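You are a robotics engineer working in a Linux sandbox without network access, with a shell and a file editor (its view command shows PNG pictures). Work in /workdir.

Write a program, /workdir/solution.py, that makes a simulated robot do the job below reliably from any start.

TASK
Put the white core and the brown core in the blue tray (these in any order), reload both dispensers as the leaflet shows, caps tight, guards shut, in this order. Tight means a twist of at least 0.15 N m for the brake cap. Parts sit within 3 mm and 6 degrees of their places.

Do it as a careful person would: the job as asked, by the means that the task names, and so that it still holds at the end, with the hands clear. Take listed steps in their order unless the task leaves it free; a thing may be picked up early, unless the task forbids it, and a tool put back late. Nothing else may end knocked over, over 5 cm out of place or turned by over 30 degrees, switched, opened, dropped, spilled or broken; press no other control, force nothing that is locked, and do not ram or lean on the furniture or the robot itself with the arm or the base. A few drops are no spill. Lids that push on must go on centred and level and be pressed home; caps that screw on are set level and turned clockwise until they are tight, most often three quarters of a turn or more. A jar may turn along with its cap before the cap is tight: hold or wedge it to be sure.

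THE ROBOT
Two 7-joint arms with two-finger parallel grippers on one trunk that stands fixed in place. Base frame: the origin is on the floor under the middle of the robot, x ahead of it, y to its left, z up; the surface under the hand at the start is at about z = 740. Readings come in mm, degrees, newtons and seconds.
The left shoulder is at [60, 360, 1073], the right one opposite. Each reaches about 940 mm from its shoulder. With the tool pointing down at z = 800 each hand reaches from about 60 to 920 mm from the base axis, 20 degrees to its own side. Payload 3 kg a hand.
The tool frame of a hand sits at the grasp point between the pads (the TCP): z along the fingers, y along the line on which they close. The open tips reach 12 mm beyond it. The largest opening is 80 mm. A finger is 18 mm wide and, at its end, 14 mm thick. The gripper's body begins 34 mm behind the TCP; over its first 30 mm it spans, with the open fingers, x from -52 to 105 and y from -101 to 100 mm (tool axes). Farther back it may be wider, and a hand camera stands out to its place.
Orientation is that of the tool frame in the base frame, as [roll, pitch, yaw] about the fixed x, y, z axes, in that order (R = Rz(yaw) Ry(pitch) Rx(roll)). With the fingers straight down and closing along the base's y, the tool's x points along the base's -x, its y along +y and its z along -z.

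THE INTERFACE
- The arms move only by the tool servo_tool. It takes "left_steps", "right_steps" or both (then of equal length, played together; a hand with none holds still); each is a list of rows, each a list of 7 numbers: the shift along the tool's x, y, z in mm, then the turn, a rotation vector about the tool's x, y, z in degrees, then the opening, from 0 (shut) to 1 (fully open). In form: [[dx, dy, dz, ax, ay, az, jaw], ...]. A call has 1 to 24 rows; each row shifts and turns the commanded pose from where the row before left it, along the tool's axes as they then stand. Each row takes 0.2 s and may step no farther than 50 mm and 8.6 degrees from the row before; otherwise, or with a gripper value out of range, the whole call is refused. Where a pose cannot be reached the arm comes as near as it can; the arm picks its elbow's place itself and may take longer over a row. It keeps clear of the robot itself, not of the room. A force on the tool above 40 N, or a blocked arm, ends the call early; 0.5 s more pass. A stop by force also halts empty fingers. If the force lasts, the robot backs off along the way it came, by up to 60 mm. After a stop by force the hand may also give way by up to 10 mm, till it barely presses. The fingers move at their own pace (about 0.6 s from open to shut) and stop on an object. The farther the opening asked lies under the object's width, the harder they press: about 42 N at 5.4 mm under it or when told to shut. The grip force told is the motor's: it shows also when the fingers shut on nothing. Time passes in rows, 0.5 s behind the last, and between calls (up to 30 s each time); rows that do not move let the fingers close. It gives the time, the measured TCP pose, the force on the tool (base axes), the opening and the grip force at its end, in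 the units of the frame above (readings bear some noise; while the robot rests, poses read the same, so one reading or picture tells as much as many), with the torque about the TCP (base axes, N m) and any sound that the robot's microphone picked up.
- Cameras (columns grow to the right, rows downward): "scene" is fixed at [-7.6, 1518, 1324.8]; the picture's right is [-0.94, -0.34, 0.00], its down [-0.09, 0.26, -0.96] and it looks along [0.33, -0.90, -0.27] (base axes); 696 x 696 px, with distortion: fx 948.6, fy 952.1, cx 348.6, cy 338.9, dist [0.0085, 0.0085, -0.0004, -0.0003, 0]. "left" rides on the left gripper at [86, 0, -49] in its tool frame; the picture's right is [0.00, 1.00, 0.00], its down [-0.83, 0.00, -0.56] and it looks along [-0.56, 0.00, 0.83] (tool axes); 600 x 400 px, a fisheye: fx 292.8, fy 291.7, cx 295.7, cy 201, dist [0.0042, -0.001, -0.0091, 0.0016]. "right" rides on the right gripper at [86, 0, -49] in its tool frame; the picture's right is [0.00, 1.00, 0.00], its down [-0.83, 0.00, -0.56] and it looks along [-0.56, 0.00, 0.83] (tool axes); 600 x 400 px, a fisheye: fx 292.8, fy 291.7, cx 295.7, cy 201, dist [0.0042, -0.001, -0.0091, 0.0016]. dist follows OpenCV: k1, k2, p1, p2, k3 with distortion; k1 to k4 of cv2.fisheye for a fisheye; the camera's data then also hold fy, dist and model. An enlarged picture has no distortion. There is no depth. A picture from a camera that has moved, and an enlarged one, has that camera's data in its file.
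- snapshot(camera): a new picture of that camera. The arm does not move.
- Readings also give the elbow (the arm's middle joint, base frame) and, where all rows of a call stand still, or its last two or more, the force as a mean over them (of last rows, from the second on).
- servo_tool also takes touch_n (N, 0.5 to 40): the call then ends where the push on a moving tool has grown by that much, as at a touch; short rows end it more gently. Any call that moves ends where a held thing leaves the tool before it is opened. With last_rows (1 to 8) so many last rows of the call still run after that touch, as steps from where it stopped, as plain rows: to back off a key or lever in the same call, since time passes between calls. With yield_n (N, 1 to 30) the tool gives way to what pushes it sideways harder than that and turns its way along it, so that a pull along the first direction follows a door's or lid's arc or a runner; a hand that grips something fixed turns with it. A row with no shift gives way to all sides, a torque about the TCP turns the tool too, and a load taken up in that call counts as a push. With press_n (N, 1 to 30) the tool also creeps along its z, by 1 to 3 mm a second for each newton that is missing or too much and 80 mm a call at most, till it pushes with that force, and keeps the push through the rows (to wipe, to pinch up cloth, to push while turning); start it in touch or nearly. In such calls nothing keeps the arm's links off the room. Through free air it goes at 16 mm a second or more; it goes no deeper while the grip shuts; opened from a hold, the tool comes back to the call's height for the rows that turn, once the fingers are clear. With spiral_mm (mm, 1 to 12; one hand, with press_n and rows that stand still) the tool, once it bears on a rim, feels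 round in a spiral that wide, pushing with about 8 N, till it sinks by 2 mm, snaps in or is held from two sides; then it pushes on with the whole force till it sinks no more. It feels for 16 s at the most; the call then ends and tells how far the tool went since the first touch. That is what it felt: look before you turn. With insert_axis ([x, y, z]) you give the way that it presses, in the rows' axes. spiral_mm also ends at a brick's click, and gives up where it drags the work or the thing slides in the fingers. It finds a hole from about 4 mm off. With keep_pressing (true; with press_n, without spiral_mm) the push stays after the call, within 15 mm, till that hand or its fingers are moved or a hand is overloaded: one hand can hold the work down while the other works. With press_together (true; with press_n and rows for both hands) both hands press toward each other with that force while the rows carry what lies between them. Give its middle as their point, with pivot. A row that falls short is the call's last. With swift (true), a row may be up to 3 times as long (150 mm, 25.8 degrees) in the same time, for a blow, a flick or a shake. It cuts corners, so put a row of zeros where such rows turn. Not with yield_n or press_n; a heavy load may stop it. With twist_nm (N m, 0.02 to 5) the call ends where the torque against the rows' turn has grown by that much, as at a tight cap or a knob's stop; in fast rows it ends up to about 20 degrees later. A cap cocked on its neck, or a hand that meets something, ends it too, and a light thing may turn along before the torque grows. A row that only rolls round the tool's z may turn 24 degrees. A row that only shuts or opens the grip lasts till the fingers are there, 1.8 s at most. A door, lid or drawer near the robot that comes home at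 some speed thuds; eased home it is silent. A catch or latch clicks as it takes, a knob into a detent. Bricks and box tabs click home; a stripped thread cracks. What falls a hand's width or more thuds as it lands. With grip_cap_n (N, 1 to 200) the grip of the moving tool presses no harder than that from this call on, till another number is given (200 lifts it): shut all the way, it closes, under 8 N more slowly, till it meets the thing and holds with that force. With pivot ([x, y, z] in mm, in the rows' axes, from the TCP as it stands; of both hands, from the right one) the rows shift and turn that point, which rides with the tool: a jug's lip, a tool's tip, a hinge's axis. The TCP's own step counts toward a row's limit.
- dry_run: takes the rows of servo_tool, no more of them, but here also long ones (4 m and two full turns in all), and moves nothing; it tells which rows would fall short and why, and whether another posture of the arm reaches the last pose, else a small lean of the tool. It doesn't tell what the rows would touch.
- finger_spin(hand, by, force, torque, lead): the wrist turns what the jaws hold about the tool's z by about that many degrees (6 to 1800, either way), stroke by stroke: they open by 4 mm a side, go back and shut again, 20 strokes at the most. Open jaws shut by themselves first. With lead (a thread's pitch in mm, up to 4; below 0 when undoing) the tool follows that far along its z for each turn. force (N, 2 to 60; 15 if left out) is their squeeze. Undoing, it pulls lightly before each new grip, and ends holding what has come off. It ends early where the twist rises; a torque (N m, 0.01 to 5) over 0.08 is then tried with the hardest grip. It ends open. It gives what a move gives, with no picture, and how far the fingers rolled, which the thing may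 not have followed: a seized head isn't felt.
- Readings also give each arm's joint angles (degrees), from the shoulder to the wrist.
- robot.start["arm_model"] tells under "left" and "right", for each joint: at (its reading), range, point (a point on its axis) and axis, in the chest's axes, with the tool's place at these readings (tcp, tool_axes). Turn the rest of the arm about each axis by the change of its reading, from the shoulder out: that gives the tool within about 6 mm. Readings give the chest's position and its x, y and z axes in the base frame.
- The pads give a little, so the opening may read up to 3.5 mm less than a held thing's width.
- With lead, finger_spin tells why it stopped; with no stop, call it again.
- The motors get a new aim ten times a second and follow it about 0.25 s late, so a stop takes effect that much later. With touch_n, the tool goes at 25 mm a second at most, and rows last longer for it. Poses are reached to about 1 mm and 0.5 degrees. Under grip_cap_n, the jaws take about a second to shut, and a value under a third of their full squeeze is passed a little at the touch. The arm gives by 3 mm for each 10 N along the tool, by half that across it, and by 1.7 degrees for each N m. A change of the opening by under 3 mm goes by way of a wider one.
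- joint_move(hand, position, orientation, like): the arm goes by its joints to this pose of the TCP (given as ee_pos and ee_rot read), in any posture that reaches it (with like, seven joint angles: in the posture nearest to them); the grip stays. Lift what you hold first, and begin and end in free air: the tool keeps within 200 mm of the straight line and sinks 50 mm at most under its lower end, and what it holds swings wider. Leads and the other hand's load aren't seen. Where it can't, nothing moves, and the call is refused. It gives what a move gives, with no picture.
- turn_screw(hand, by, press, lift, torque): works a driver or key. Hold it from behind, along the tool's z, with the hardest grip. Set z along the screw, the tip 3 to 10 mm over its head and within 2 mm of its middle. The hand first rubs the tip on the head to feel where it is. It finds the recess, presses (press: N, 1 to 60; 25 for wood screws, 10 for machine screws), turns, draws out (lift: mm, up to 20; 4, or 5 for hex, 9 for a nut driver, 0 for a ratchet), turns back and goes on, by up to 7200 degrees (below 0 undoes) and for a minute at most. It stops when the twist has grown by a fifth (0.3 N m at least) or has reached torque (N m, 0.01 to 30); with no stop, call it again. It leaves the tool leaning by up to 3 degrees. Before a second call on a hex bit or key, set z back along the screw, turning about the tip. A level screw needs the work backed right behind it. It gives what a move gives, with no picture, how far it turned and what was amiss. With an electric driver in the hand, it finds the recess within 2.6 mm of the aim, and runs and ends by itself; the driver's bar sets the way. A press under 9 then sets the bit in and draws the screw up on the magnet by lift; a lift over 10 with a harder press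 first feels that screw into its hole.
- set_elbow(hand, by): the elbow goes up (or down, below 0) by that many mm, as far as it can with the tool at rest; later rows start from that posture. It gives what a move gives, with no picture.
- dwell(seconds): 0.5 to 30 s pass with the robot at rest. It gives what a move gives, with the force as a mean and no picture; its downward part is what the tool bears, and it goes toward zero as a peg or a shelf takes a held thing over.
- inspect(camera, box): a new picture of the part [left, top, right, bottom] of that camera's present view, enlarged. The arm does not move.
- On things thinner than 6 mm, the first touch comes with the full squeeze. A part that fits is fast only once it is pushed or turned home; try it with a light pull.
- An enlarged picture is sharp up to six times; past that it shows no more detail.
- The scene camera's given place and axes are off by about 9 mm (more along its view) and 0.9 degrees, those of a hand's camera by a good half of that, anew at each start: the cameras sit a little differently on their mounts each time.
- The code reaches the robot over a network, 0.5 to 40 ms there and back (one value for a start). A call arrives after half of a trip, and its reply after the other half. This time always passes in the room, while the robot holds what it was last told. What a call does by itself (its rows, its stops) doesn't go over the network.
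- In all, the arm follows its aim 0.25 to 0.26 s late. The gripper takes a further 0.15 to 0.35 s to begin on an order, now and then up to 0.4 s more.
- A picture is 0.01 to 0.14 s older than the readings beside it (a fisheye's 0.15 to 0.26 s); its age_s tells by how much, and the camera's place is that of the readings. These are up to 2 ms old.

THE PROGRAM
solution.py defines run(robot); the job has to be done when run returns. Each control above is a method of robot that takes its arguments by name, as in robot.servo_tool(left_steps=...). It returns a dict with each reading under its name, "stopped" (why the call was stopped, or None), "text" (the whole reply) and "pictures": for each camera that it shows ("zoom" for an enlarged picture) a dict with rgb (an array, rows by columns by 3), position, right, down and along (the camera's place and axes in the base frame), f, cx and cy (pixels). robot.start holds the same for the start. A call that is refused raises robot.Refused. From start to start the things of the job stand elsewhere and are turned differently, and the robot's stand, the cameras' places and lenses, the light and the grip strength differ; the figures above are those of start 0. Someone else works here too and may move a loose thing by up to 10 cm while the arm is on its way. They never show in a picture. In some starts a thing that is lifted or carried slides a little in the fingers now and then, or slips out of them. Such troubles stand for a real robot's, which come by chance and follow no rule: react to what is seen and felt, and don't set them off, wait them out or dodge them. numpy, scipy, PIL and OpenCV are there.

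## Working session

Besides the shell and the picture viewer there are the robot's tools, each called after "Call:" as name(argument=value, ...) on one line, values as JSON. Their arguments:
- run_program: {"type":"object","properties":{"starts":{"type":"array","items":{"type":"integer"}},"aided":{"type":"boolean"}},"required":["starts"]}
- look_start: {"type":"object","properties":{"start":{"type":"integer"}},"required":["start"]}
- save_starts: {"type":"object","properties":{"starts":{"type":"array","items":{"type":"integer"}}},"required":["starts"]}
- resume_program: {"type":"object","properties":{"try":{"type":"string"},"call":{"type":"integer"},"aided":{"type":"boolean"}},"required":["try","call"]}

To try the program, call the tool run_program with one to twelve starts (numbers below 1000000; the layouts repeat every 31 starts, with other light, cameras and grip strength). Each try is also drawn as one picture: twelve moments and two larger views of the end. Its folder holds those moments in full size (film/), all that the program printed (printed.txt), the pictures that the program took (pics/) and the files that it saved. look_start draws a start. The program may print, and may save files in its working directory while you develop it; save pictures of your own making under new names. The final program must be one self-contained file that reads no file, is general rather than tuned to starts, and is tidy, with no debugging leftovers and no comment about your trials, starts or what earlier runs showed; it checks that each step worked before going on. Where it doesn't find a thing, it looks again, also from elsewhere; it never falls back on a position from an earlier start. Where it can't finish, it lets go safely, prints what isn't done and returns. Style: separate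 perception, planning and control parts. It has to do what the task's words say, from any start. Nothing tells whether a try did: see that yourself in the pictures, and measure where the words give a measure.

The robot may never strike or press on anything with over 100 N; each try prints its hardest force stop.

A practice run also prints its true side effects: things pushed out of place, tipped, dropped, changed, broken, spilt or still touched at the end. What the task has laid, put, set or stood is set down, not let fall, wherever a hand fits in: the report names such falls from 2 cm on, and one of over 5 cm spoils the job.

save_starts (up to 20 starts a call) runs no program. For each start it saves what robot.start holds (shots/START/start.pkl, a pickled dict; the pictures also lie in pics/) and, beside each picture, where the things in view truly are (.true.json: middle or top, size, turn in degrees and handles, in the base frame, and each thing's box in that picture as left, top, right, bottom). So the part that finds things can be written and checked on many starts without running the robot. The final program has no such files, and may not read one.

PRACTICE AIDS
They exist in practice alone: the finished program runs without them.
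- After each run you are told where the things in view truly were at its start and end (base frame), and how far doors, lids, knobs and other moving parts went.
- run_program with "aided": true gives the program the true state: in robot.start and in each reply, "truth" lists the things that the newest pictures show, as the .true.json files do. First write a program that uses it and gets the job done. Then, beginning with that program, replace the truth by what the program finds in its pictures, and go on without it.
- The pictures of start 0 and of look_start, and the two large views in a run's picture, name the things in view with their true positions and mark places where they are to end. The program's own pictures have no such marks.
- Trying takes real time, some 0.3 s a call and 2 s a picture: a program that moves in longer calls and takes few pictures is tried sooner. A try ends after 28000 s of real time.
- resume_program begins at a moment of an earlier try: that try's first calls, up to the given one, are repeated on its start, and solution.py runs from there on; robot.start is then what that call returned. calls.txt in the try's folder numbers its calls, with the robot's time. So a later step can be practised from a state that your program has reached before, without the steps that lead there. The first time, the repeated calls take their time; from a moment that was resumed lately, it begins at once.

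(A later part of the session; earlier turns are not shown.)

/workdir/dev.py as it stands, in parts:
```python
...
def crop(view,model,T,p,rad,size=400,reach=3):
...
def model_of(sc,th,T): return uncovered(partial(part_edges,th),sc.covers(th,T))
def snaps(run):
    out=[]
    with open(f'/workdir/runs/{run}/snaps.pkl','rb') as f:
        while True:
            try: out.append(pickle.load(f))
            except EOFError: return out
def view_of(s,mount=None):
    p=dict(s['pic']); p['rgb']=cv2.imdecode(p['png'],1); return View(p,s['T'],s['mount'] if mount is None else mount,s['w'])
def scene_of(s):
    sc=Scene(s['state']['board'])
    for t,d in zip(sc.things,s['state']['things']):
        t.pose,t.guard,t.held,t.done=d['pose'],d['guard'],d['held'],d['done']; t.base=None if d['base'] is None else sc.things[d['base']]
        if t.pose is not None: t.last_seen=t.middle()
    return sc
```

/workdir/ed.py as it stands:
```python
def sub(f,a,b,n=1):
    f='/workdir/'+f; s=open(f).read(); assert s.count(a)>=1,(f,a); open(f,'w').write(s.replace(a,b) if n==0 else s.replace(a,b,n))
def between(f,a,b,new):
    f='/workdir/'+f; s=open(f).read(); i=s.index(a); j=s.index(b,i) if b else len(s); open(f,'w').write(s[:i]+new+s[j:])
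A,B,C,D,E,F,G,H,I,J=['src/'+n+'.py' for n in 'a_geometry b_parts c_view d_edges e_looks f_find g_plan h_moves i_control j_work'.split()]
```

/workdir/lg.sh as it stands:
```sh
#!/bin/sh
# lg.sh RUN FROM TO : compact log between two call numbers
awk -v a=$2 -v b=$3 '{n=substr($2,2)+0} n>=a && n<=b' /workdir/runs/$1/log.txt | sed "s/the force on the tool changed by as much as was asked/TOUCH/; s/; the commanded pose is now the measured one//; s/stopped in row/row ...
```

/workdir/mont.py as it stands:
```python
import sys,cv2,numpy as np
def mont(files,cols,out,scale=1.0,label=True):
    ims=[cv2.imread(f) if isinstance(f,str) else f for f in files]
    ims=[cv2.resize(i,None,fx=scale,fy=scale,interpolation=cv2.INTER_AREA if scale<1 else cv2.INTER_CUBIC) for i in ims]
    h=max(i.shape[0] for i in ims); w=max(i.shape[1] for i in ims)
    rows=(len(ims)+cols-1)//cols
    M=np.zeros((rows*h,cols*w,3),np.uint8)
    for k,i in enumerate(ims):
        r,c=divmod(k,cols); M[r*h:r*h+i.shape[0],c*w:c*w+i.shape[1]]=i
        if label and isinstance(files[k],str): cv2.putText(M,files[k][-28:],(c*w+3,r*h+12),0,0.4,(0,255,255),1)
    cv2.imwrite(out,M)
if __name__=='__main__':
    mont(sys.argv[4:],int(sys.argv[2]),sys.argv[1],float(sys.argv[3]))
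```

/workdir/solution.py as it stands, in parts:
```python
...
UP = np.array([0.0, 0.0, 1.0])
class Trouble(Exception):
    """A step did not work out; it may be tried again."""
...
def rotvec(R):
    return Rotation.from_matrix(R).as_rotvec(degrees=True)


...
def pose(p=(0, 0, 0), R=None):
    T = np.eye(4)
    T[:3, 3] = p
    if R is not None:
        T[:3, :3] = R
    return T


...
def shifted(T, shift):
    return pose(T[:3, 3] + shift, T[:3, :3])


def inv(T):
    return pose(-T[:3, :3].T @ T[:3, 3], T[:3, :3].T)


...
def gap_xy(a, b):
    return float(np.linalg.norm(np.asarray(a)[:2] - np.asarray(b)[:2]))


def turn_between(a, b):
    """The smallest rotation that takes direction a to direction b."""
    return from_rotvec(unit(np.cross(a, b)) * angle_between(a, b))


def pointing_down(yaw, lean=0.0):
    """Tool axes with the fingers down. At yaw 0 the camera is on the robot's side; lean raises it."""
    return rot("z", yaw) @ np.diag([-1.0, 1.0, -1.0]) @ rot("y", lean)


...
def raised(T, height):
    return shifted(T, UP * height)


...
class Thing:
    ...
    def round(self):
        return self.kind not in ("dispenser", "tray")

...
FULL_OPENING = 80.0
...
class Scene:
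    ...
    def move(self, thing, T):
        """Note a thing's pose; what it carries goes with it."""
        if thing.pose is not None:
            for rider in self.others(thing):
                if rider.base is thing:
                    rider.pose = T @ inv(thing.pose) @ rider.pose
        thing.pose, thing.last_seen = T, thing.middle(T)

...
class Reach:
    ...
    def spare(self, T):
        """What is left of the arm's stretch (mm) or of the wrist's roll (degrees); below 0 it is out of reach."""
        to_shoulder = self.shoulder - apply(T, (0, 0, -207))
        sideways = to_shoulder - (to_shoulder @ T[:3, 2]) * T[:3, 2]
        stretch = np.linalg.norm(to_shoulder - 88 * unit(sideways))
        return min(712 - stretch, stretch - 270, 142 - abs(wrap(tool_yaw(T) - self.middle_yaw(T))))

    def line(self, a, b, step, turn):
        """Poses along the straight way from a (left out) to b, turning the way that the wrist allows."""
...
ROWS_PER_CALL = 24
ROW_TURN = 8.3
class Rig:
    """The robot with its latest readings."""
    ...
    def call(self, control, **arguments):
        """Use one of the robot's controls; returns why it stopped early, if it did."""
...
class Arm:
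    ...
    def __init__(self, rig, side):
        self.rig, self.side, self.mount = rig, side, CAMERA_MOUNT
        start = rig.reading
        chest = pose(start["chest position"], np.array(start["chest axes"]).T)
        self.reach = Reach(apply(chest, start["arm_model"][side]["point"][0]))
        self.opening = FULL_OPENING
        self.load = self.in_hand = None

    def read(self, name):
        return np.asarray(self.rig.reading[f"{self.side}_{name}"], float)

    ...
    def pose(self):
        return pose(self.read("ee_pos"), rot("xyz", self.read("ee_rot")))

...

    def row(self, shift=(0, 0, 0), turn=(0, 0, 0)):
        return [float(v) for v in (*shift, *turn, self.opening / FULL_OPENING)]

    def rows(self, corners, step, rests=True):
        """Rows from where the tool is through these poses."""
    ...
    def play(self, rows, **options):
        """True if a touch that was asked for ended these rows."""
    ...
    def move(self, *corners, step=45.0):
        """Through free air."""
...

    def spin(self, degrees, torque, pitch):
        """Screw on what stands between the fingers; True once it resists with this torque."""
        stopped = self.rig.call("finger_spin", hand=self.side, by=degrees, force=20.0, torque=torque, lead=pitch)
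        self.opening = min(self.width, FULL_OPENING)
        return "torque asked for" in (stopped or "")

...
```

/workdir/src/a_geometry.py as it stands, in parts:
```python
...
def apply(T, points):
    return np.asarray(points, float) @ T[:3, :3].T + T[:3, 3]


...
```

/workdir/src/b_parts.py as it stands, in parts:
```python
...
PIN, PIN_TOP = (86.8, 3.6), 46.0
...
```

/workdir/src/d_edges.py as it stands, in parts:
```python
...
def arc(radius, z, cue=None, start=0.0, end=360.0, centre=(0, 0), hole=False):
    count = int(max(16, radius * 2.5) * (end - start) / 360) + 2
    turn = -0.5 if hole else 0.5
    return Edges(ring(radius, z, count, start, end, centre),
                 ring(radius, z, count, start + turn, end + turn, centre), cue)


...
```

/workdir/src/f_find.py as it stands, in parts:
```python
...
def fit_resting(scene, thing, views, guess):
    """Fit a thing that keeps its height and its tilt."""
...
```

View /workdir/v/a.png

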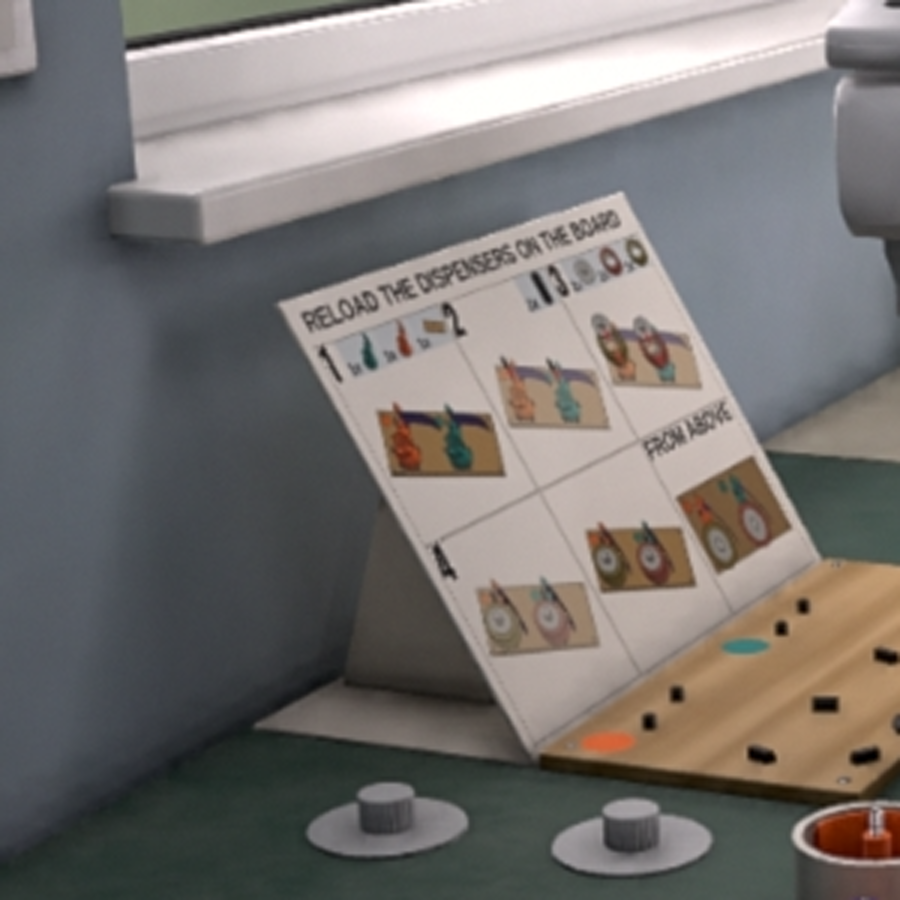

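```bash
cd /workdir && cat > ex2.py <<'EOF'

np.set_printoptions(precision=2, suppress=True, linewidth=250)
def run(robot):
    rig=Rig(robot); L,R=rig.arms; f=open('log.txt','w')
    def P(*a): print(*a,file=f,flush=True)
    L.move(pose((380,480,1030),pointing_down(0)))
    R.move(pose((730,-130,900),pointing_down(-54)),pose((730,-130,870),pointing_down(-54)))
    def st(tag): P(tag,R.pose[:3,3],R.read('ee_rot'),R.read('joint angles'))
    Rm=pointing_down(-54)
    def step(d,tag,rest=1,**k):
        rig.call('servo_tool',right_steps=[R.row(np.array(d,float)@Rm)]+[R.row()]*rest,**k); st(tag)
    st('start'); P(rig.reading['text'])
    for i in range(3): step((0,0,0),'zero')
    for d in ((0,.3,0),(0,-.3,0),(.3,0,0),(-.3,0,0)):
        for i in range(7): step(d,str(d))
    for i in range(6): step((0,0,-2),'down')
    for i in range(4): step((0,.4,-1),'down+y')
    for i in range(4): step((0,-.4,-1),'down-y')
    for i in range(4): step((0,0,-2),'downT',touch_n=3)
    for i in range(3): step((0,0,0),'zero')
    # far reach
    R.move(pose((600,-360,900),pointing_down(0,-30)))
    for x in range(900,965,8):
        T=pose((x-25,-420,870),pointing_down(0,-30))
        if x>930: break
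        R.play(R.rows([T],45)); P('far',x-25,round(R.reach.spare(T),1),R.pose[:3,3]-T[:3,3],R.read('ee_rot'),R.read('joint angles'))
    R.move(pose((500,-300,900),pointing_down(0)))
    for x,y in product((300,380,460,540),(100,170,240,310,380)):
        out=[]
        for yaw in (0,60,120,180):
            T=pose((x,y,800),pointing_down(yaw)); rows=R.rows([T],200)
            c=inv(R.pose)@T; line=R.reach.line(R.pose,T,100,30); here=R.pose; rows=[]
            for Q in line: c=inv(here)@Q; here=Q; rows.append(R.row(c[:3,3],rotvec(c[:3,:3])))
            t=robot.dry_run(right_steps=rows)['text']; out.append(f'{yaw}/{R.reach.spare(T):.0f}: '+t[:150].replace('\n',' '))
        P(x,y,*out,sep='\n   ')
EOF
cat src/*.py ex2.py > solution.py
```

```text
(no output)
```

Call:
run_program(starts=[21], aided=true)

```text
start 21: the program crashed; ended at 65 s after 64 calls; force stops 0; side effects: none; picture: runs/026_start21/film.png
truly, at the start (base frame, mm): white core middle [616.0, 223.0, 770.0], turned 117.0 degrees; scrap tray top [890.0, -408.0, 744.0], turned -70.0 degrees; brown core middle [663.0, -420.0, 770.0], turned -122.0 degrees; orange hand dispenser middle [661.0, 229.0, 770.0], turned -83.0 degrees; pressure roller middle [801.0, 77.0, 770.0], turned -51.0 degrees; yellow refill roll middle [654.0, -100.0, 757.0], turned 90.0 degrees; teal hand dispenser middle [687.0, -382.0, 770.0], turned -32.0 degrees; pressure roller middle [565.0, -142.0, 758.0], turned -103.0 degrees; red refill roll middle [606.0, 59.0, 757.0], turned 96.0 degrees; brake cap middle [790.0, 385.0, 751.0], turned 20.0 degrees; brake cap middle [902.0, 258.0, 751.0], turned 79.0 degrees; orange hand dispenser guard middle [722.0, 153.0, 770.0], turned to 70.0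 degrees (shut 14.0, open 70.0); teal hand dispenser guard middle [783.0, -383.0, 770.0], turned to 70.0 degrees (shut 14.0, open 70.0)
truly, at the end (base frame, mm): white core middle [616.0, 223.0, 770.0], turned 117.0 degrees; scrap tray top [890.0, -408.0, 744.0], turned -70.0 degrees; brown core middle [663.0, -420.0, 770.0], turned -122.0 degrees; orange hand dispenser middle [661.0, 229.0, 770.0], turned -83.0 degrees; pressure roller middle [801.0, 77.0, 770.0], turned -51.0 degrees; yellow refill roll middle [654.0, -100.0, 757.0], turned 90.0 degrees; teal hand dispenser middle [687.0, -382.0, 770.0], turned -32.0 degrees; pressure roller middle [565.0, -142.0, 758.0], turned -103.0 degrees; red refill roll middle [606.0, 59.0, 757.0], turned 96.0 degrees; brake cap middle [790.0, 385.0, 751.0], turned 20.0 degrees; brake cap middle [902.0, 258.0, 751.0], turned 79.0 degrees; teal hand dispenser guard middle [783.0, -383.0, 770.0], turned to 70.0 degrees (shut 14.0, open 70.0); blue tray middle [890.0, -408.0, 755.0], turned -70.0 degrees
truly, parts that move: orange hand dispenser guard turns from 14 (shut) to 70 (open) degrees: 70 at the start, 70 to 70 on the way, 70 at the end; teal hand dispenser guard turns from 14 (shut) to 70 (open) degrees: 70 at the start, 70 to 70 on the way, 70 at the end
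Traceback (most recent call last):
  File "solution.py", line 1800, in run
    P(x,y,*out,sep='\n   ')
    ~^^^^^^^^^^^^^^^^^^^^^^
TypeError: run.<locals>.P() got an unexpected keyword argument 'sep'
```

```bash
cd /workdir && cat runs/026_start21/log.txt | sed 's/  */ /g' | cut -c1-260
```

```text
start [ 729.3 -131.7 870.2] [-180. -0.2 126.2] [17.9 41.2 1.2 88.1 -0.8 50.8 73. ]
time: 5.2
left_ee_pos: [379.1, 480.4, 1029.6]
left_ee_rot: [-180.0, 0.0, 180.0]
left_contact_force: [-0.3, 0.3, -0.2]
left_wrist_torque: [0.0, 0.03, 0.04]
left_width: 80.0
left_grasp_force: 0.2
left_joint angles: [-3.8, -36.2, -16.8, 158.1, -11.7, 57.5, -11.2]
left_elbow: [-63.4, 377.8, 1375.8]
right_ee_pos: [729.3, -131.7, 870.2]
right_ee_rot: [-180.0, -0.2, 126.2]
right_contact_force: [-0.9, -0.9, 0.6]
right_wrist_torque: [0.01, -0.01, -0.03]
right_width: 80.0
right_grasp_force: 0.1
right_joint angles: [17.9, 41.2, 1.2, 88.1, -0.8, 50.8, 73.0]
right_elbow: [317.4, -275.5, 1259.6]
right joints allow a turn about the tool's z of: [70.0, -310.0]
chest position: [-0.0, 0.0, 1073.1]
chest axes: [[1.0, 0.0, 0.0], [0.0, 1.0, 0.0], [0.0, 0.0, 1.0]]
zero [ 729.2 -131.7 870.3] [-180. -0.2 126.3] [17.9 41.1 1.2 88.2 -0.8 50.8 73. ]
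zero [ 729.2 -131.7 870.3] [-180. -0.2 126.3] [17.9 41.2 1.2 88.2 -0.8 50.8 73. ]
zero [ 729.2 -131.7 870.3] [-180. -0.2 126.3] [17.9 41.2 1.2 88.2 -0.8 50.8 73. ]
(0, 0.3, 0) [ 729.6 -130.1 870.1] [-180. -0.2 126.3] [18. 41.3 1.2 87.9 -0.8 50.9 73.1]
(0, 0.3, 0) [ 729.7 -130.2 870.3] [-180. -0.2 126.3] [17.9 41.3 1.2 87.9 -0.8 50.9 73.1]
(0, 0.3, 0) [ 729.6 -130.2 870.2] [-180. -0.2 126.3] [17.9 41.3 1.2 87.9 -0.8 50.9 73.1]
(0, 0.3, 0) [ 730. -129.6 870.2] [-180. -0.2 126.3] [18. 41.4 1.2 87.8 -0.8 51. 73.1]
(0, 0.3, 0) [ 730. -129.6 870.4] [-180. -0.2 126.3] [18. 41.4 1.2 87.7 -0.8 51. 73.1]
(0, 0.3, 0) [ 729.4 -128.6 870.4] [-180. -0.2 126.3] [18.1 41.3 1.2 87.8 -0.8 50.9 73.2]
(0, 0.3, 0) [ 729.8 -128.5 870.5] [-180. -0.2 126.3] [18.1 41.4 1.2 87.7 -0.8 51. 73.2]
(0, -0.3, 0) [ 730.3 -128.3 870.3] [-180. -0.2 126.3] [18.1 41.5 1.2 87.5 -0.8 51.1 73.2]
(0, -0.3, 0) [ 729.9 -128.8 870.2] [-180. -0.2 126.3] [18. 41.4 1.2 87.7 -0.8 51. 73.2]
(0, -0.3, 0) [ 729.9 -128.9 870. ] [-180. -0.2 126.3] [18. 41.4 1.2 87.7 -0.8 51. 73.2]
(0, -0.3, 0) [ 730.5 -129.8 869.8] [-180. -0.2 126.3] [18. 41.5 1.2 87.6 -0.8 51. 73.1]
(0, -0.3, 0) [ 730.4 -129.7 869.8] [-180. -0.2 126.3] [18. 41.5 1.2 87.6 -0.8 51. 73.1]
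(0, -0.3, 0) [ 730.4 -129.7 869.8] [-180. -0.2 126.3] [18. 41.5 1.2 87.6 -0.8 51. 73.1]
(0, -0.3, 0) [ 729.4 -130.1 869.9] [-180. -0.2 126.3] [18. 41.3 1.2 88. -0.8 50.8 73.1]
(0.3, 0, 0) [ 729.3 -130.1 869.7] [-180. -0.2 126.3] [18. 41.3 1.2 88. -0.8 50.8 73.1]
(0.3, 0, 0) [ 730.7 -130.8 869.8] [-180. -0.2 126.3] [17.9 41.4 1.2 87.7 -0.8 51. 73. ]
(0.3, 0, 0) [ 730.7 -130.7 869.8] [-180. -0.2 126.3] [17.9 41.4 1.2 87.7 -0.8 51. 73. ]
(0.3, 0, 0) [ 730.7 -130.7 869.8] [-180. -0.2 126.3] [17.9 41.4 1.2 87.7 -0.8 51. 73. ]
(0.3, 0, 0) [ 731.4 -130.2 869.9] [-180. -0.2 126.3] [17.9 41.6 1.2 87.4 -0.8 51.1 73. ]
(0.3, 0, 0) [ 731.4 -130.2 870. ] [-180. -0.2 126.3] [17.9 41.6 1.2 87.4 -0.8 51.1 73. ]
(0.3, 0, 0) [ 731.4 -130.2 870. ] [-180. -0.2 126.3] [17.9 41.6 1.2 87.4 -0.8 51.1 73. ]
(-0.3, 0, 0) [ 731.4 -130.2 870. ] [-180. -0.2 126.3] [17.9 41.6 1.2 87.4 -0.8 51.1 73. ]
(-0.3, 0, 0) [ 731.4 -130.2 870. ] [-180. -0.2 126.3] [17.9 41.6 1.2 87.4 -0.8 51.1 73. ]
(-0.3, 0, 0) [ 731.4 -130.2 870. ] [-180. -0.2 126.3] [17.9 41.6 1.2 87.4 -0.8 51.1 73. ]
(-0.3, 0, 0) [ 730.5 -130.6 870.2] [-180. -0.2 126.3] [17.9 41.4 1.2 87.7 -0.8 50.9 73. ]
(-0.3, 0, 0) [ 730.2 -130.2 869.8] [-180. -0.2 126.3] [18. 41.4 1.2 87.8 -0.8 50.9 73. ]
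(-0.3, 0, 0) [ 730.1 -129.9 870.1] [-180. -0.2 126.3] [18. 41.4 1.2 87.8 -0.8 50.9 73.1]
(-0.3, 0, 0) [ 730.1 -129.9 870. ] [-180. -0.2 126.3] [18. 41.4 1.2 87.8 -0.8 50.9 73.1]
down [ 729.9 -129.7 868. ] [-180. -0.2 126.3] [18. 41.6 1.2 87.8 -0.8 50.7 73.1]
down [ 729.9 -129.8 866.1] [-180. -0.2 126.3] [18. 41.7 1.1 87.8 -0.8 50.5 73.1]
down [ 729.9 -129.9 864. ] [-180. -0.2 126.3] [18. 41.9 1.1 87.8 -0.8 50.3 73.1]
down [ 729.9 -129.5 862. ] [-180. -0.2 126.3] [18. 42.1 1.1 87.8 -0.8 50.2 73.1]
down [ 729.9 -129.7 860.2] [-180. -0.2 126.3] [18. 42.3 1.1 87.8 -0.8 50. 73.1]
down [ 729.9 -129.8 857.9] [-180. -0.2 126.3] [18. 42.5 1.1 87.8 -0.8 49.8 73.1]
down+y [ 730. -129.7 857. ] [-180. -0.2 126.3] [18. 42.6 1.1 87.8 -0.8 49.7 73.1]
down+y [ 729.8 -129.7 855.9] [-180. -0.2 126.3] [18. 42.7 1.1 87.8 -0.8 49.6 73.1]
down+y [ 730. -129.6 855. ] [-180. -0.2 126.3] [18. 42.8 1.1 87.8 -0.8 49.5 73.1]
down+y [ 729.3 -128.9 853.7] [-180. -0.2 126.3] [18.1 42.8 1.1 87.8 -0.8 49.4 73.2]
down-y [ 729.9 -129.8 852.6] [-180. -0.2 126.3] [18. 43. 1.1 87.8 -0.8 49.3 73.1]
down-y [ 729.7 -129.9 851.7] [-180. -0.2 126.3] [18.1 43.1 1.1 87.8 -0.8 49.2 73.1]
down-y [ 729.6 -129.4 850.6] [-180. -0.2 126.3] [18.1 43.2 1.1 87.8 -0.8 49.1 73.1]
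down-y [ 729.6 -129.7 849.8] [-180. -0.2 126.3] [18.1 43.3 1.1 87.8 -0.8 49. 73.1]
downT [ 729.7 -129.8 847.6] [-180. -0.2 126.3] [18.1 43.5 1.1 87.8 -0.8 48.9 73.1]
downT [ 729.8 -129.7 845.8] [-180. -0.2 126.3] [18.1 43.6 1.1 87.7 -0.8 48.7 73.1]
downT [ 729.8 -129.5 845. ] [-180. -0.2 126.3] [18.1 43.7 1.1 87.7 -0.7 48.6 73.1]
downT [ 729.8 -129.6 842.3] [-180. -0.2 126.3] [18.1 44. 1.1 87.7 -0.7 48.4 73.1]
zero [ 729.8 -129.6 842.4] [-180. -0.2 126.3] [18.1 44. 1.1 87.7 -0.7 48.4 73.1]
zero [ 729.8 -129.6 842.3] [-180. -0.2 126.3] [18.1 44. 1.1 87.7 -0.7 48.4 73.1]
zero [ 729.8 -129.6 842.3] [-180. -0.2 126.3] [18.1 44. 1.1 87.7 -0.7 48.4 73.1]
far 875 70.7 [-0.3 0.2 0.1] [-180. 29.8 179.9] [-20.7 54.2 20. 79.5 -29. 20.5 12. ]
far 883 62.8 [-0.3 0.3 0.5] [-180. 29.8 179.9] [-20.3 55.7 20.2 76.7 -28.6 21.8 11.3]
far 891 54.8 [ 0.8 -0.3 0.2] [ 179.7 30.2 -179.7] [-20.1 57.7 20.9 73.5 -28.1 22.7 9.7]
far 899 46.9 [-0.2 0.2 -0.4] [-179.5 30. -179.9] [-18.8 59. 20. 70.6 -28.1 24.2 10.2]
```

```bash
cd /workdir && export OMP_NUM_THREADS=1 OPENBLAS_NUM_THREADS=1 && cat > t14.py <<'EOF'
from dev import *
S=snaps('025_start0'); ims=[]
for i in (38,26):
    s=S[i]; v=view_of(s); sc=scene_of(s); d=sc.dispensers[0]
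    f=fit_resting(sc,d,[v],d.pose)
    ims.append(crop(v,lambda T,v:[],f.pose,apply(d.pose,(*PIN,50)),45,600))
    ims.append(crop(v,lambda T,v:model_of(sc,d,T)(T,v)+[arc(3,PIN_TOP,centre=PIN)],f.pose,apply(d.pose,(*PIN,50)),45,600))
cv2.imwrite('v/a.png',np.vstack([np.hstack(ims[:2]),np.hstack(ims[2:])]))
EOF
python t14.py; ls runs/021_start0 runs/021_start0/pics runs/016_start0/pics runs/015_start0/pics | head -120 | tr '\n' ' '
```

```text
runs/015_start0/pics: 110_zoom.json 110_zoom.png 112_zoom.json 112_zoom.png 114_zoom.json 114_zoom.png 118_zoom.json 118_zoom.png 120_zoom.json 120_zoom.png 122_zoom.json 122_zoom.png 125_zoom.json 125_zoom.png 127_zoom.json 127_zoom.png 129_zoom.json 129_zoom.png 131_zoom.json 131_zoom.png 139_zoom.json 139_zoom.png 144_zoom.json 144_zoom.png 147_zoom.json 147_zoom.png  runs/016_start0/pics: 148_zoom.json 148_zoom.png 153_zoom.json 153_zoom.png 155_zoom.json 155_zoom.png 157_zoom.json 157_zoom.png 167_zoom.json 167_zoom.png 171_zoom.json 171_zoom.png 177_zoom.json 177_zoom.png 180_zoom.json 180_zoom.png 188_zoom.json 188_zoom.png 192_zoom.json 192_zoom.png 195_zoom.json 195_zoom.png  runs/021_start0: D.pkl calls.txt film film.png pics printed.txt solution.py  runs/021_start0/pics: 283_zoom.json 283_zoom.png 293_zoom.json 293_zoom.png 296_zoom.json 296_zoom.png 306_zoom.json 306_zoom.png 310_zoom.json 310_zoom.png 316_zoom.json 316_zoom.png 
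```

View /workdir/v/a.png

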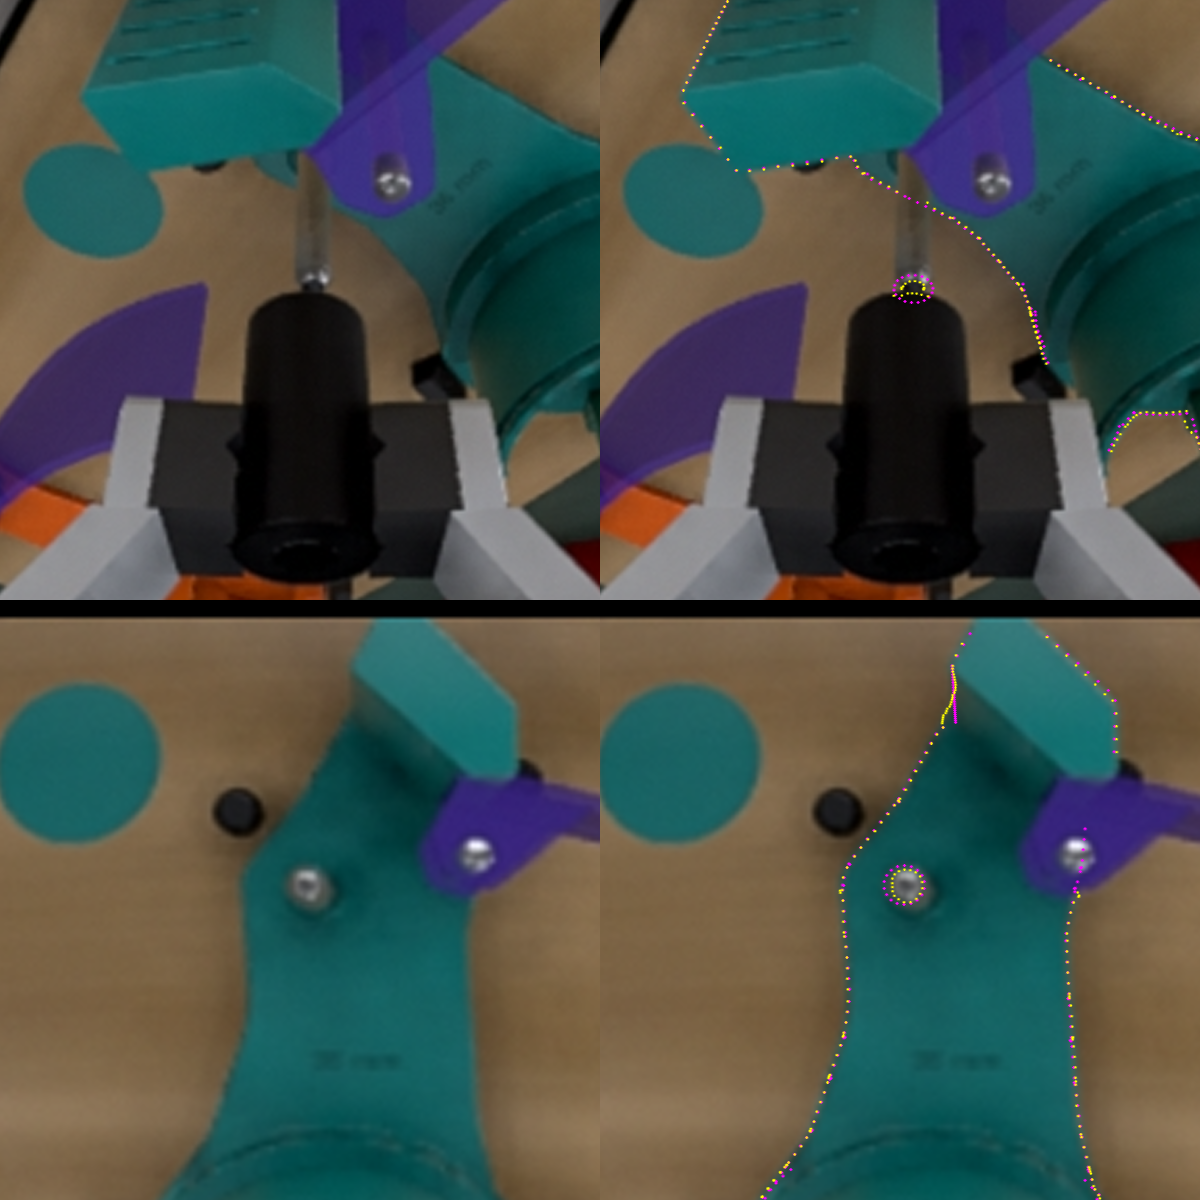

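```bash
cd /workdir && python - <<'EOF'
from ed import *
between(I,'    def row(self','    def spin(self','''    def path(self, corners, step, rests=True):
        """Poses, one for each row, from where the tool is aimed through these corners."""
        path = [self.aim]
        for corner in corners:
            if len(path) == 1 or not np.allclose(corner, path[-1], atol=0.01):
                path += self.reach.line(path[-1], corner, step, ROW_TURN) + [corner] * rests
        return path[1:]

    def play(self, path, **options):
        """Follow these poses; True if a touch that was asked for ended that."""
        for first in range(0, len(path), ROWS_PER_CALL):
            poses = [self.aim] + path[first:first + ROWS_PER_CALL]
            changes = [inv(a) @ b for a, b in zip(poses, poses[1:])]
            rows = [[float(v) for v in (*T[:3, 3], *rotvec(T[:3, :3]), self.opening / FULL_OPENING)] for T in changes]
            try:
                stopped = self.rig.call("servo_tool", **{f"{self.side}_steps": rows}, **options)
            finally:
                self.aim = self.aim_after(poses)
            if stopped and not options:
                raise Trouble(f"the {self.side} arm was stopped ({stopped})")
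            if stopped:
                return True
        return False

    def aim_after(self, poses):
        """The commanded pose after a call along these poses."""
        if "commanded pose is now the measured one" in self.rig.reading["text"]:
            return self.pose
        if self.rig.reading["stopped"]:
            poses = [poses[0]] + [T for a, b in zip(poses, poses[1:]) for T in self.reach.line(a, b, 0.2, 0.2)]
            poses = [min(poses, key=lambda T: distance(T, self.pose))]
        return poses[-1] if distance(poses[-1], self.pose) < 6 else self.pose

    def move(self, *corners, step=45.0):
        """Through free air."""
        for _ in range(2):
            self.play(self.path(corners, step))
            corners = corners[-1:]
            if distance(self.pose, corners[0]) < 6:
                return
        raise Trouble(f"the {self.side} arm fell short")

    def settle(self, T):
        """Come exactly over a place that is near."""
        for _ in range(3):
            self.move(T, step=10.0)
            if gap_xy(self.pose[:3, 3], T[:3, 3]) < 0.9:
                return
            self.aim = shifted(self.aim, 0.6 * (self.pose - T)[:3, 3])

    def lift(self, height):
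        self.move(raised(self.aim, height), step=10.0)

    def feel(self, *corners, force=4.0, step=5.0, rests=True):
        """Slowly, up to a touch; True if there was one."""
        return self.play(self.path(corners, step, rests), touch_n=force)

    def fingers(self, opening):
        self.opening = opening
        self.play([self.aim] * 2)

''')
sub(I,'        self.opening = FULL_OPENING\n        self.load','        self.aim, self.opening = self.pose, FULL_OPENING  # as last commanded\n        self.load')
sub(I,'        self.opening = min(self.width, FULL_OPENING)\n','        self.aim, self.opening = self.pose, min(self.width, FULL_OPENING)\n')
sub(A,'def turn_between','''def distance(a, b):
    """Between the origins of two poses."""
    return float(np.linalg.norm(a[:3, 3] - b[:3, 3]))


def turn_between''')
EOF
cat > ex2.py <<'EOF'

np.set_printoptions(precision=2, suppress=True, linewidth=250)
def run(robot):
    rig=Rig(robot); L,R=rig.arms; f=open('log.txt','w')
    def P(*a): print(*a,file=f,flush=True)
    L.move(pose((380,480,1030),pointing_down(0)))
    rng=np.random.default_rng(0)
    def e(T): return (R.pose[:3,3]-T[:3,3]).round(1)
    for i in range(8):
        T=pose(np.array((650,-150,880))+rng.uniform(-80,80,3)*[1,1,0],pointing_down(rng.uniform(-130,130),rng.choice([0,10,-20])))
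        R.move(T); a=e(T); T=shifted(T,rng.uniform(-1.5,1.5,3)-5*UP); R.move(T,step=10); b=e(T); T=raised(T,-6); R.feel(T); c=e(T); T=raised(T,-30); R.feel(T); P('acc',a,b,c,e(T),rotvec(R.pose[:3,:3].T@T[:3,:3]))
    R.move(pose((600,-360,900),pointing_down(0,-30)))
    for x in (900,925,935,940,944,948,952,956):
        T=pose((x,-420,870),pointing_down(0,-30))
        R.play(R.path([T],30)); P('far',x,round(R.reach.spare(T),1),R.pose[:3,3]-T[:3,3],R.read('ee_rot'),R.read('joint angles'),rig.reading['text'].split('time:')[0][:300])
    R.move(pose((500,-300,900),pointing_down(0)))
    for x,y in product((300,380,460,540),(100,170,240,310,380)):
        out=[]
        for yaw in (-30,60,150):
            T=pose((x,y,800),pointing_down(yaw))
            line=R.reach.line(R.aim,T,100,30); here=R.aim; rows=[]
            for Q in line: c=inv(here)@Q; here=Q; rows.append([*map(float,c[:3,3]),*map(float,rotvec(c[:3,:3])),1.0])
            if R.reach.spare(T)<0: out.append(f'{yaw}: -'); continue
            t=robot.dry_run(right_steps=rows)['text']; out.append(f'{yaw}/{R.reach.spare(T):.0f}: '+t[:400].replace('\n',' '))
        P(x,y,'\n   '.join(out))
EOF
cat src/*.py ex2.py > solution.py
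```

```text
(no output)
```

Call:
run_program(starts=[21], aided=true)

```text
start 21: the program ran to its end; ended at 87 s after 90 calls; force stops 0; side effects: none; picture: runs/027_start21/film.png
truly, at the start (base frame, mm): white core middle [616.0, 223.0, 770.0], turned 117.0 degrees; scrap tray top [890.0, -408.0, 744.0], turned -70.0 degrees; brown core middle [663.0, -420.0, 770.0], turned -122.0 degrees; orange hand dispenser middle [661.0, 229.0, 770.0], turned -83.0 degrees; pressure roller middle [801.0, 77.0, 770.0], turned -51.0 degrees; yellow refill roll middle [654.0, -100.0, 757.0], turned 90.0 degrees; teal hand dispenser middle [687.0, -382.0, 770.0], turned -32.0 degrees; pressure roller middle [565.0, -142.0, 758.0], turned -103.0 degrees; red refill roll middle [606.0, 59.0, 757.0], turned 96.0 degrees; brake cap middle [790.0, 385.0, 751.0], turned 20.0 degrees; brake cap middle [902.0, 258.0, 751.0], turned 79.0 degrees; orange hand dispenser guard middle [722.0, 153.0, 770.0], turned to 70.0 degrees (shut 14.0, open 70.0); teal hand dispenser guard middle [783.0, -383.0, 770.0], turned to 70.0 degrees (shut 14.0, open 70.0)
truly, at the end (base frame, mm): white core middle [616.0, 223.0, 770.0], turned 117.0 degrees; scrap tray top [890.0, -408.0, 744.0], turned -70.0 degrees; brown core middle [663.0, -420.0, 770.0], turned -122.0 degrees; orange hand dispenser middle [661.0, 229.0, 770.0], turned -83.0 degrees; pressure roller middle [801.0, 77.0, 770.0], turned -51.0 degrees; yellow refill roll middle [654.0, -100.0, 757.0], turned 90.0 degrees; teal hand dispenser middle [687.0, -382.0, 770.0], turned -32.0 degrees; pressure roller middle [565.0, -142.0, 758.0], turned -103.0 degrees; red refill roll middle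 [606.0, 59.0, 757.0], turned 96.0 degrees; brake cap middle [790.0, 385.0, 751.0], turned 20.0 degrees; brake cap middle [902.0, 258.0, 751.0], turned 79.0 degrees; teal hand dispenser guard middle [783.0, -383.0, 770.0], turned to 70.0 degrees (shut 14.0, open 70.0); blue tray middle [890.0, -408.0, 755.0], turned -70.0 degrees
truly, parts that move: orange hand dispenser guard turns from 14 (shut) to 70 (open) degrees: 70 at the start, 70 to 70 on the way, 70 at the end; teal hand dispenser guard turns from 14 (shut) to 70 (open) degrees: 70 at the start, 70 to 70 on the way, 70 at the end
```

```bash
cd /workdir && cat runs/027_start21/log.txt | sed 's/  */ /g' | cut -c1-250 | head -80
```

```text
acc [-0.7 0.4 -1.1] [-0.7 -0.1 -1.6] [-0.4 -0.3 -1.6] [-0.1 0.2 -1.2] [0.1 0.2 0. ]
acc [-0.7 -0.3 -0.4] [-0.7 -0.6 -0.9] [-0.3 -0.3 -0.5] [-0.2 -0.6 -1.5] [ 0.1 -0.3 -0.01]
acc [-0. -0.2 -0.8] [-0.3 -0.3 -1.1] [-0.3 -0.4 -1. ] [-0.2 -0.5 -0.8] [-0.01 0.3 0.07]
acc [-0.5 -0.7 -1.4] [-0.4 -0.3 -1.3] [-0.3 -0.1 -1.8] [ 0. -0.2 -1.2] [0.1 0.2 0.03]
acc [-0.6 -0.6 -0.8] [ 0.1 -0.4 -1. ] [-0.1 -0.4 -1.5] [-0.4 -0.7 -1. ] [ 0.1 -0.1 0.01]
acc [ 0.1 -0.1 -0.7] [-0.3 0.4 -1. ] [-0.3 0.3 -1.2] [ 0.1 -0.2 -0.4] [ 0.22 -0.1 -0.08]
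acc [ 0.9 0.6 -0.6] [ 0.2 0.2 -0.3] [ 0.4 0.3 -0.6] [ 0.3 -0.6 -1.1] [ 0.19 -0. 0.06]
acc [ 0. 0.3 -0.4] [-0.1 -0.2 -0.8] [ 0.3 0.1 -0.8] [ 0.6 -0.1 -0.6] [0.2 0.2 0.01]
far 900 45.9 [ 1.1 -1. -1.6] [179.9 29.9 179.9] [-11.3 57.7 9.6 70.6 -10.3 22.6 0.3] 
far 925 21.1 [ 1.8 -0.6 -0.8] [-180. 30. 179.9] [-10. 64.4 9.7 58. -9.8 28.4 -0.7] 
far 935 11.2 [ 1.5 0.1 -0.8] [-180. 30. 179.9] [-9.4 67.8 9.7 51.5 -9.5 31.4 -1.2] 
far 940 6.2 [ 1.2 -0.4 -1.5] [-180. 30. 180.] [-9. 69.8 9.7 47.9 -9.4 33. -1.5] 
far 944 2.2 [ 1.4 -0.6 -1.3] [-180. 30. 179.9] [-8.7 71.9 9.8 43.9 -9.2 34.8 -1.8] 
far 948 -1.7 [ 1.5 -0.5 -1.1] [-180. 30. 179.9] [-8.1 74.6 9.8 38.8 -9. 37.1 -2.2] 
far 952 -5.7 [ 1.1 -0.7 -1.1] [-180. 30. 179.9] [-7.4 78.8 9.8 30.9 -8.6 40.7 -2.9] 
far 956 -9.7 [-2.2 -0.2 -1.1] [179.9 30.1 179.9] [-6.7 81.7 9.7 25.6 -8.2 43. -3.4] 
300 100 -30/5: every row is in reach
 60/95: every row is in reach
 150/99: every row is in reach
300 170 -30/1: every row is in reach
 60/91: every row is in reach
 150/103: every row is in reach
300 240 -30: -
 60/89: every row is in reach
 150/105: every row is in reach
300 310 -30: -
 60/85: every row is in reach
 150/85: every row is in reach
300 380 -30: -
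 60/19: every row is in reach
 150/19: every row is in reach
380 100 -30/12: every row is in reach
 60/102: every row is in reach
 150/92: every row is in reach
380 170 -30/8: every row is in reach
 60/98: every row is in reach
 150/96: every row is in reach
380 240 -30/5: every row is in reach
 60/95: every row is in reach
 150/99: every row is in reach
380 310 -30/3: every row is in reach
 60/54: every row is in reach
 150/54: every row is in reach
380 380 -30: -
 60: -
 150: -
460 100 -30/18: every row is in reach
 60/108: every row is in reach
 150/86: every row is in reach
460 170 -30/14: every row is in reach
 60/104: every row is in reach
 150/90: every row is in reach
460 240 -30/11: every row is in reach
 60/75: every row is in reach
 150/75: every row is in reach
460 310 -30/8: every row is in reach
 60/17: every row is in reach
 150/17: every row is in reach
460 380 -30: -
 60: -
 150: -
540 100 -30/23: every row is in reach
 60/113: every row is in reach
 150/81: every row is in reach
540 170 -30/19: every row is in reach
 60/81: every row is in reach
 150/81: every row is in reach
540 240 -30/16: every row is in reach
 60/28: every row is in reach
 150/28: every row is in reach
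540 310 -30: -
 60: -
 150: -
540 380 -30: -
 60: -
 150: -
```

```bash
cd /workdir && ./lg.sh 025_start4 52 72; sed -n 38,44p runs/025_start4/calls.txt | cut -c1-400; sed -n 53,58p runs/025_start4/calls.txt | cut -c1-400
```

```text
 128.2 #52 . L 13 [ 379.4 479.8 1029.3] [ 180. -0.1 -180. ] F [ 0.5 -0.1 0.6] w 79.9 
 133.9 #53 . R 24 [363.8 -26.8 929.5] [-179.9 12.6 -109.2] F [ 0.4 -0.4 0.2] w 16.3 
 138.0 #54 . R 19 [344.5 410.4 831.8] [179.9 20. -67.2] F [ 0.1 -0.6 -0.5] w 16.3 
 138.7 #55 . R 2 [344.7 410.7 831.9] [-179.9 20.1 -67.2] F [-0.4 0.1 0.7] w 16.3 
 139.4 #56 . R 2 [344.6 410.7 832. ] [-179.9 20.1 -67.2] F [ 0.4 -0.7 -0.2] w 16.3 
 139.4 #56 ! pick Trouble the right arm fell short
 139.4 #56 > let_go the white core False
 145.0 #57 . R 24 [361.1 -34.3 931.5] [-179.7 8.1 -133.6] F [ 0.7 -0.1 0.5] w 16.3 
 149.5 #58 . R 20 [ 377.3 -480.1 1030. ] [ 179.8 -0.2 -179.7] F [-0.5 -0.2 -0.2] w 16.3 
 153.9 #59 . L 19 [388.8 452.8 983.2] [179.8 -0.1 49.2] F [-1.4 -0.4 0.1] w 79.9 
 153.9 #60 snap 22 left
 158.3 #61 . L 17 [403.5 429. 981.5] [179.9 -9.9 149.6] F [-0.5 -0.5 -0.1] w 79.9 
 158.3 #62 snap 23 left
 162.3 #63 . L 16 [389.6 465.8 982. ] [ 179.8 -10. -110.7] F [-1. 1. 0.3] w 79.9 
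 162.3 #64 snap 24 left
 162.3 #64 guard the orange dispenser 68.9
 162.3 #64 see the white core: [380.5 442.3 751.7] yaw -61.1 tilt 0.0 | err [-0.5 0.3 -0.3] true tilt 0 
 162.3 #64 > pick the white core [cost 10.7 spare 2 aside 0]
 167.2 #65 . L 13 [ 379.3 481. 1029.8] [-179.8 0.2 179.8] F [ 0.1 -0.3 -0.8] w 79.9 
 172.8 #66 . R 24 [364. -27. 926.6] [-179.9 12.4 -109.3] F [ 0. -0.9 0.5] w 16.3 
 177.1 #67 . R 19 [349.2 416.1 826.3] [180. 19.8 -67.3] F [-0.5 0.6 -0.3] w 16.3 
 177.9 #68 . R 2 [349.2 416. 826.1] [180. 19.9 -67.3] F [-0.7 0.1 -0.7] w 16.3 
 178.6 #69 . R 2 [349.2 416. 826.1] [180. 19.9 -67.3] F [ 0.1 0.7 -1.4] w 16.3 
 178.6 #69 ! pick Trouble the right arm fell short
 178.6 #69 > let_go the white core False
 184.3 #70 . R 24 [365.4 -32.6 929. ] [-179.9 7.3 -138. ] F [-0.4 -0.6 -0.7] w 16.3 
 188.6 #71 . R 19 [ 382.9 -481.7 1031. ] [ 179.9 0.1 -179.9] F [ 0.1 -0.6 0.6] w 16.3 
 193.0 #72 . L 19 [388.7 451.9 983. ] [-179.9 0. 49.1] F [0.3 0. 1.3] w 79.9 
38 65.7 s snapshot
39 98.2 s servo_tool
40 98.2 s snapshot
41 99.4 s servo_tool
42 100.2 s servo_tool
43 100.9 s servo_tool
44 106.4 s servo_tool
53 133.9 s servo_tool
54 138.0 s servo_tool
55 138.7 s servo_tool
56 139.4 s servo_tool
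57 145.0 s servo_tool
58 149.5 s servo_tool
```

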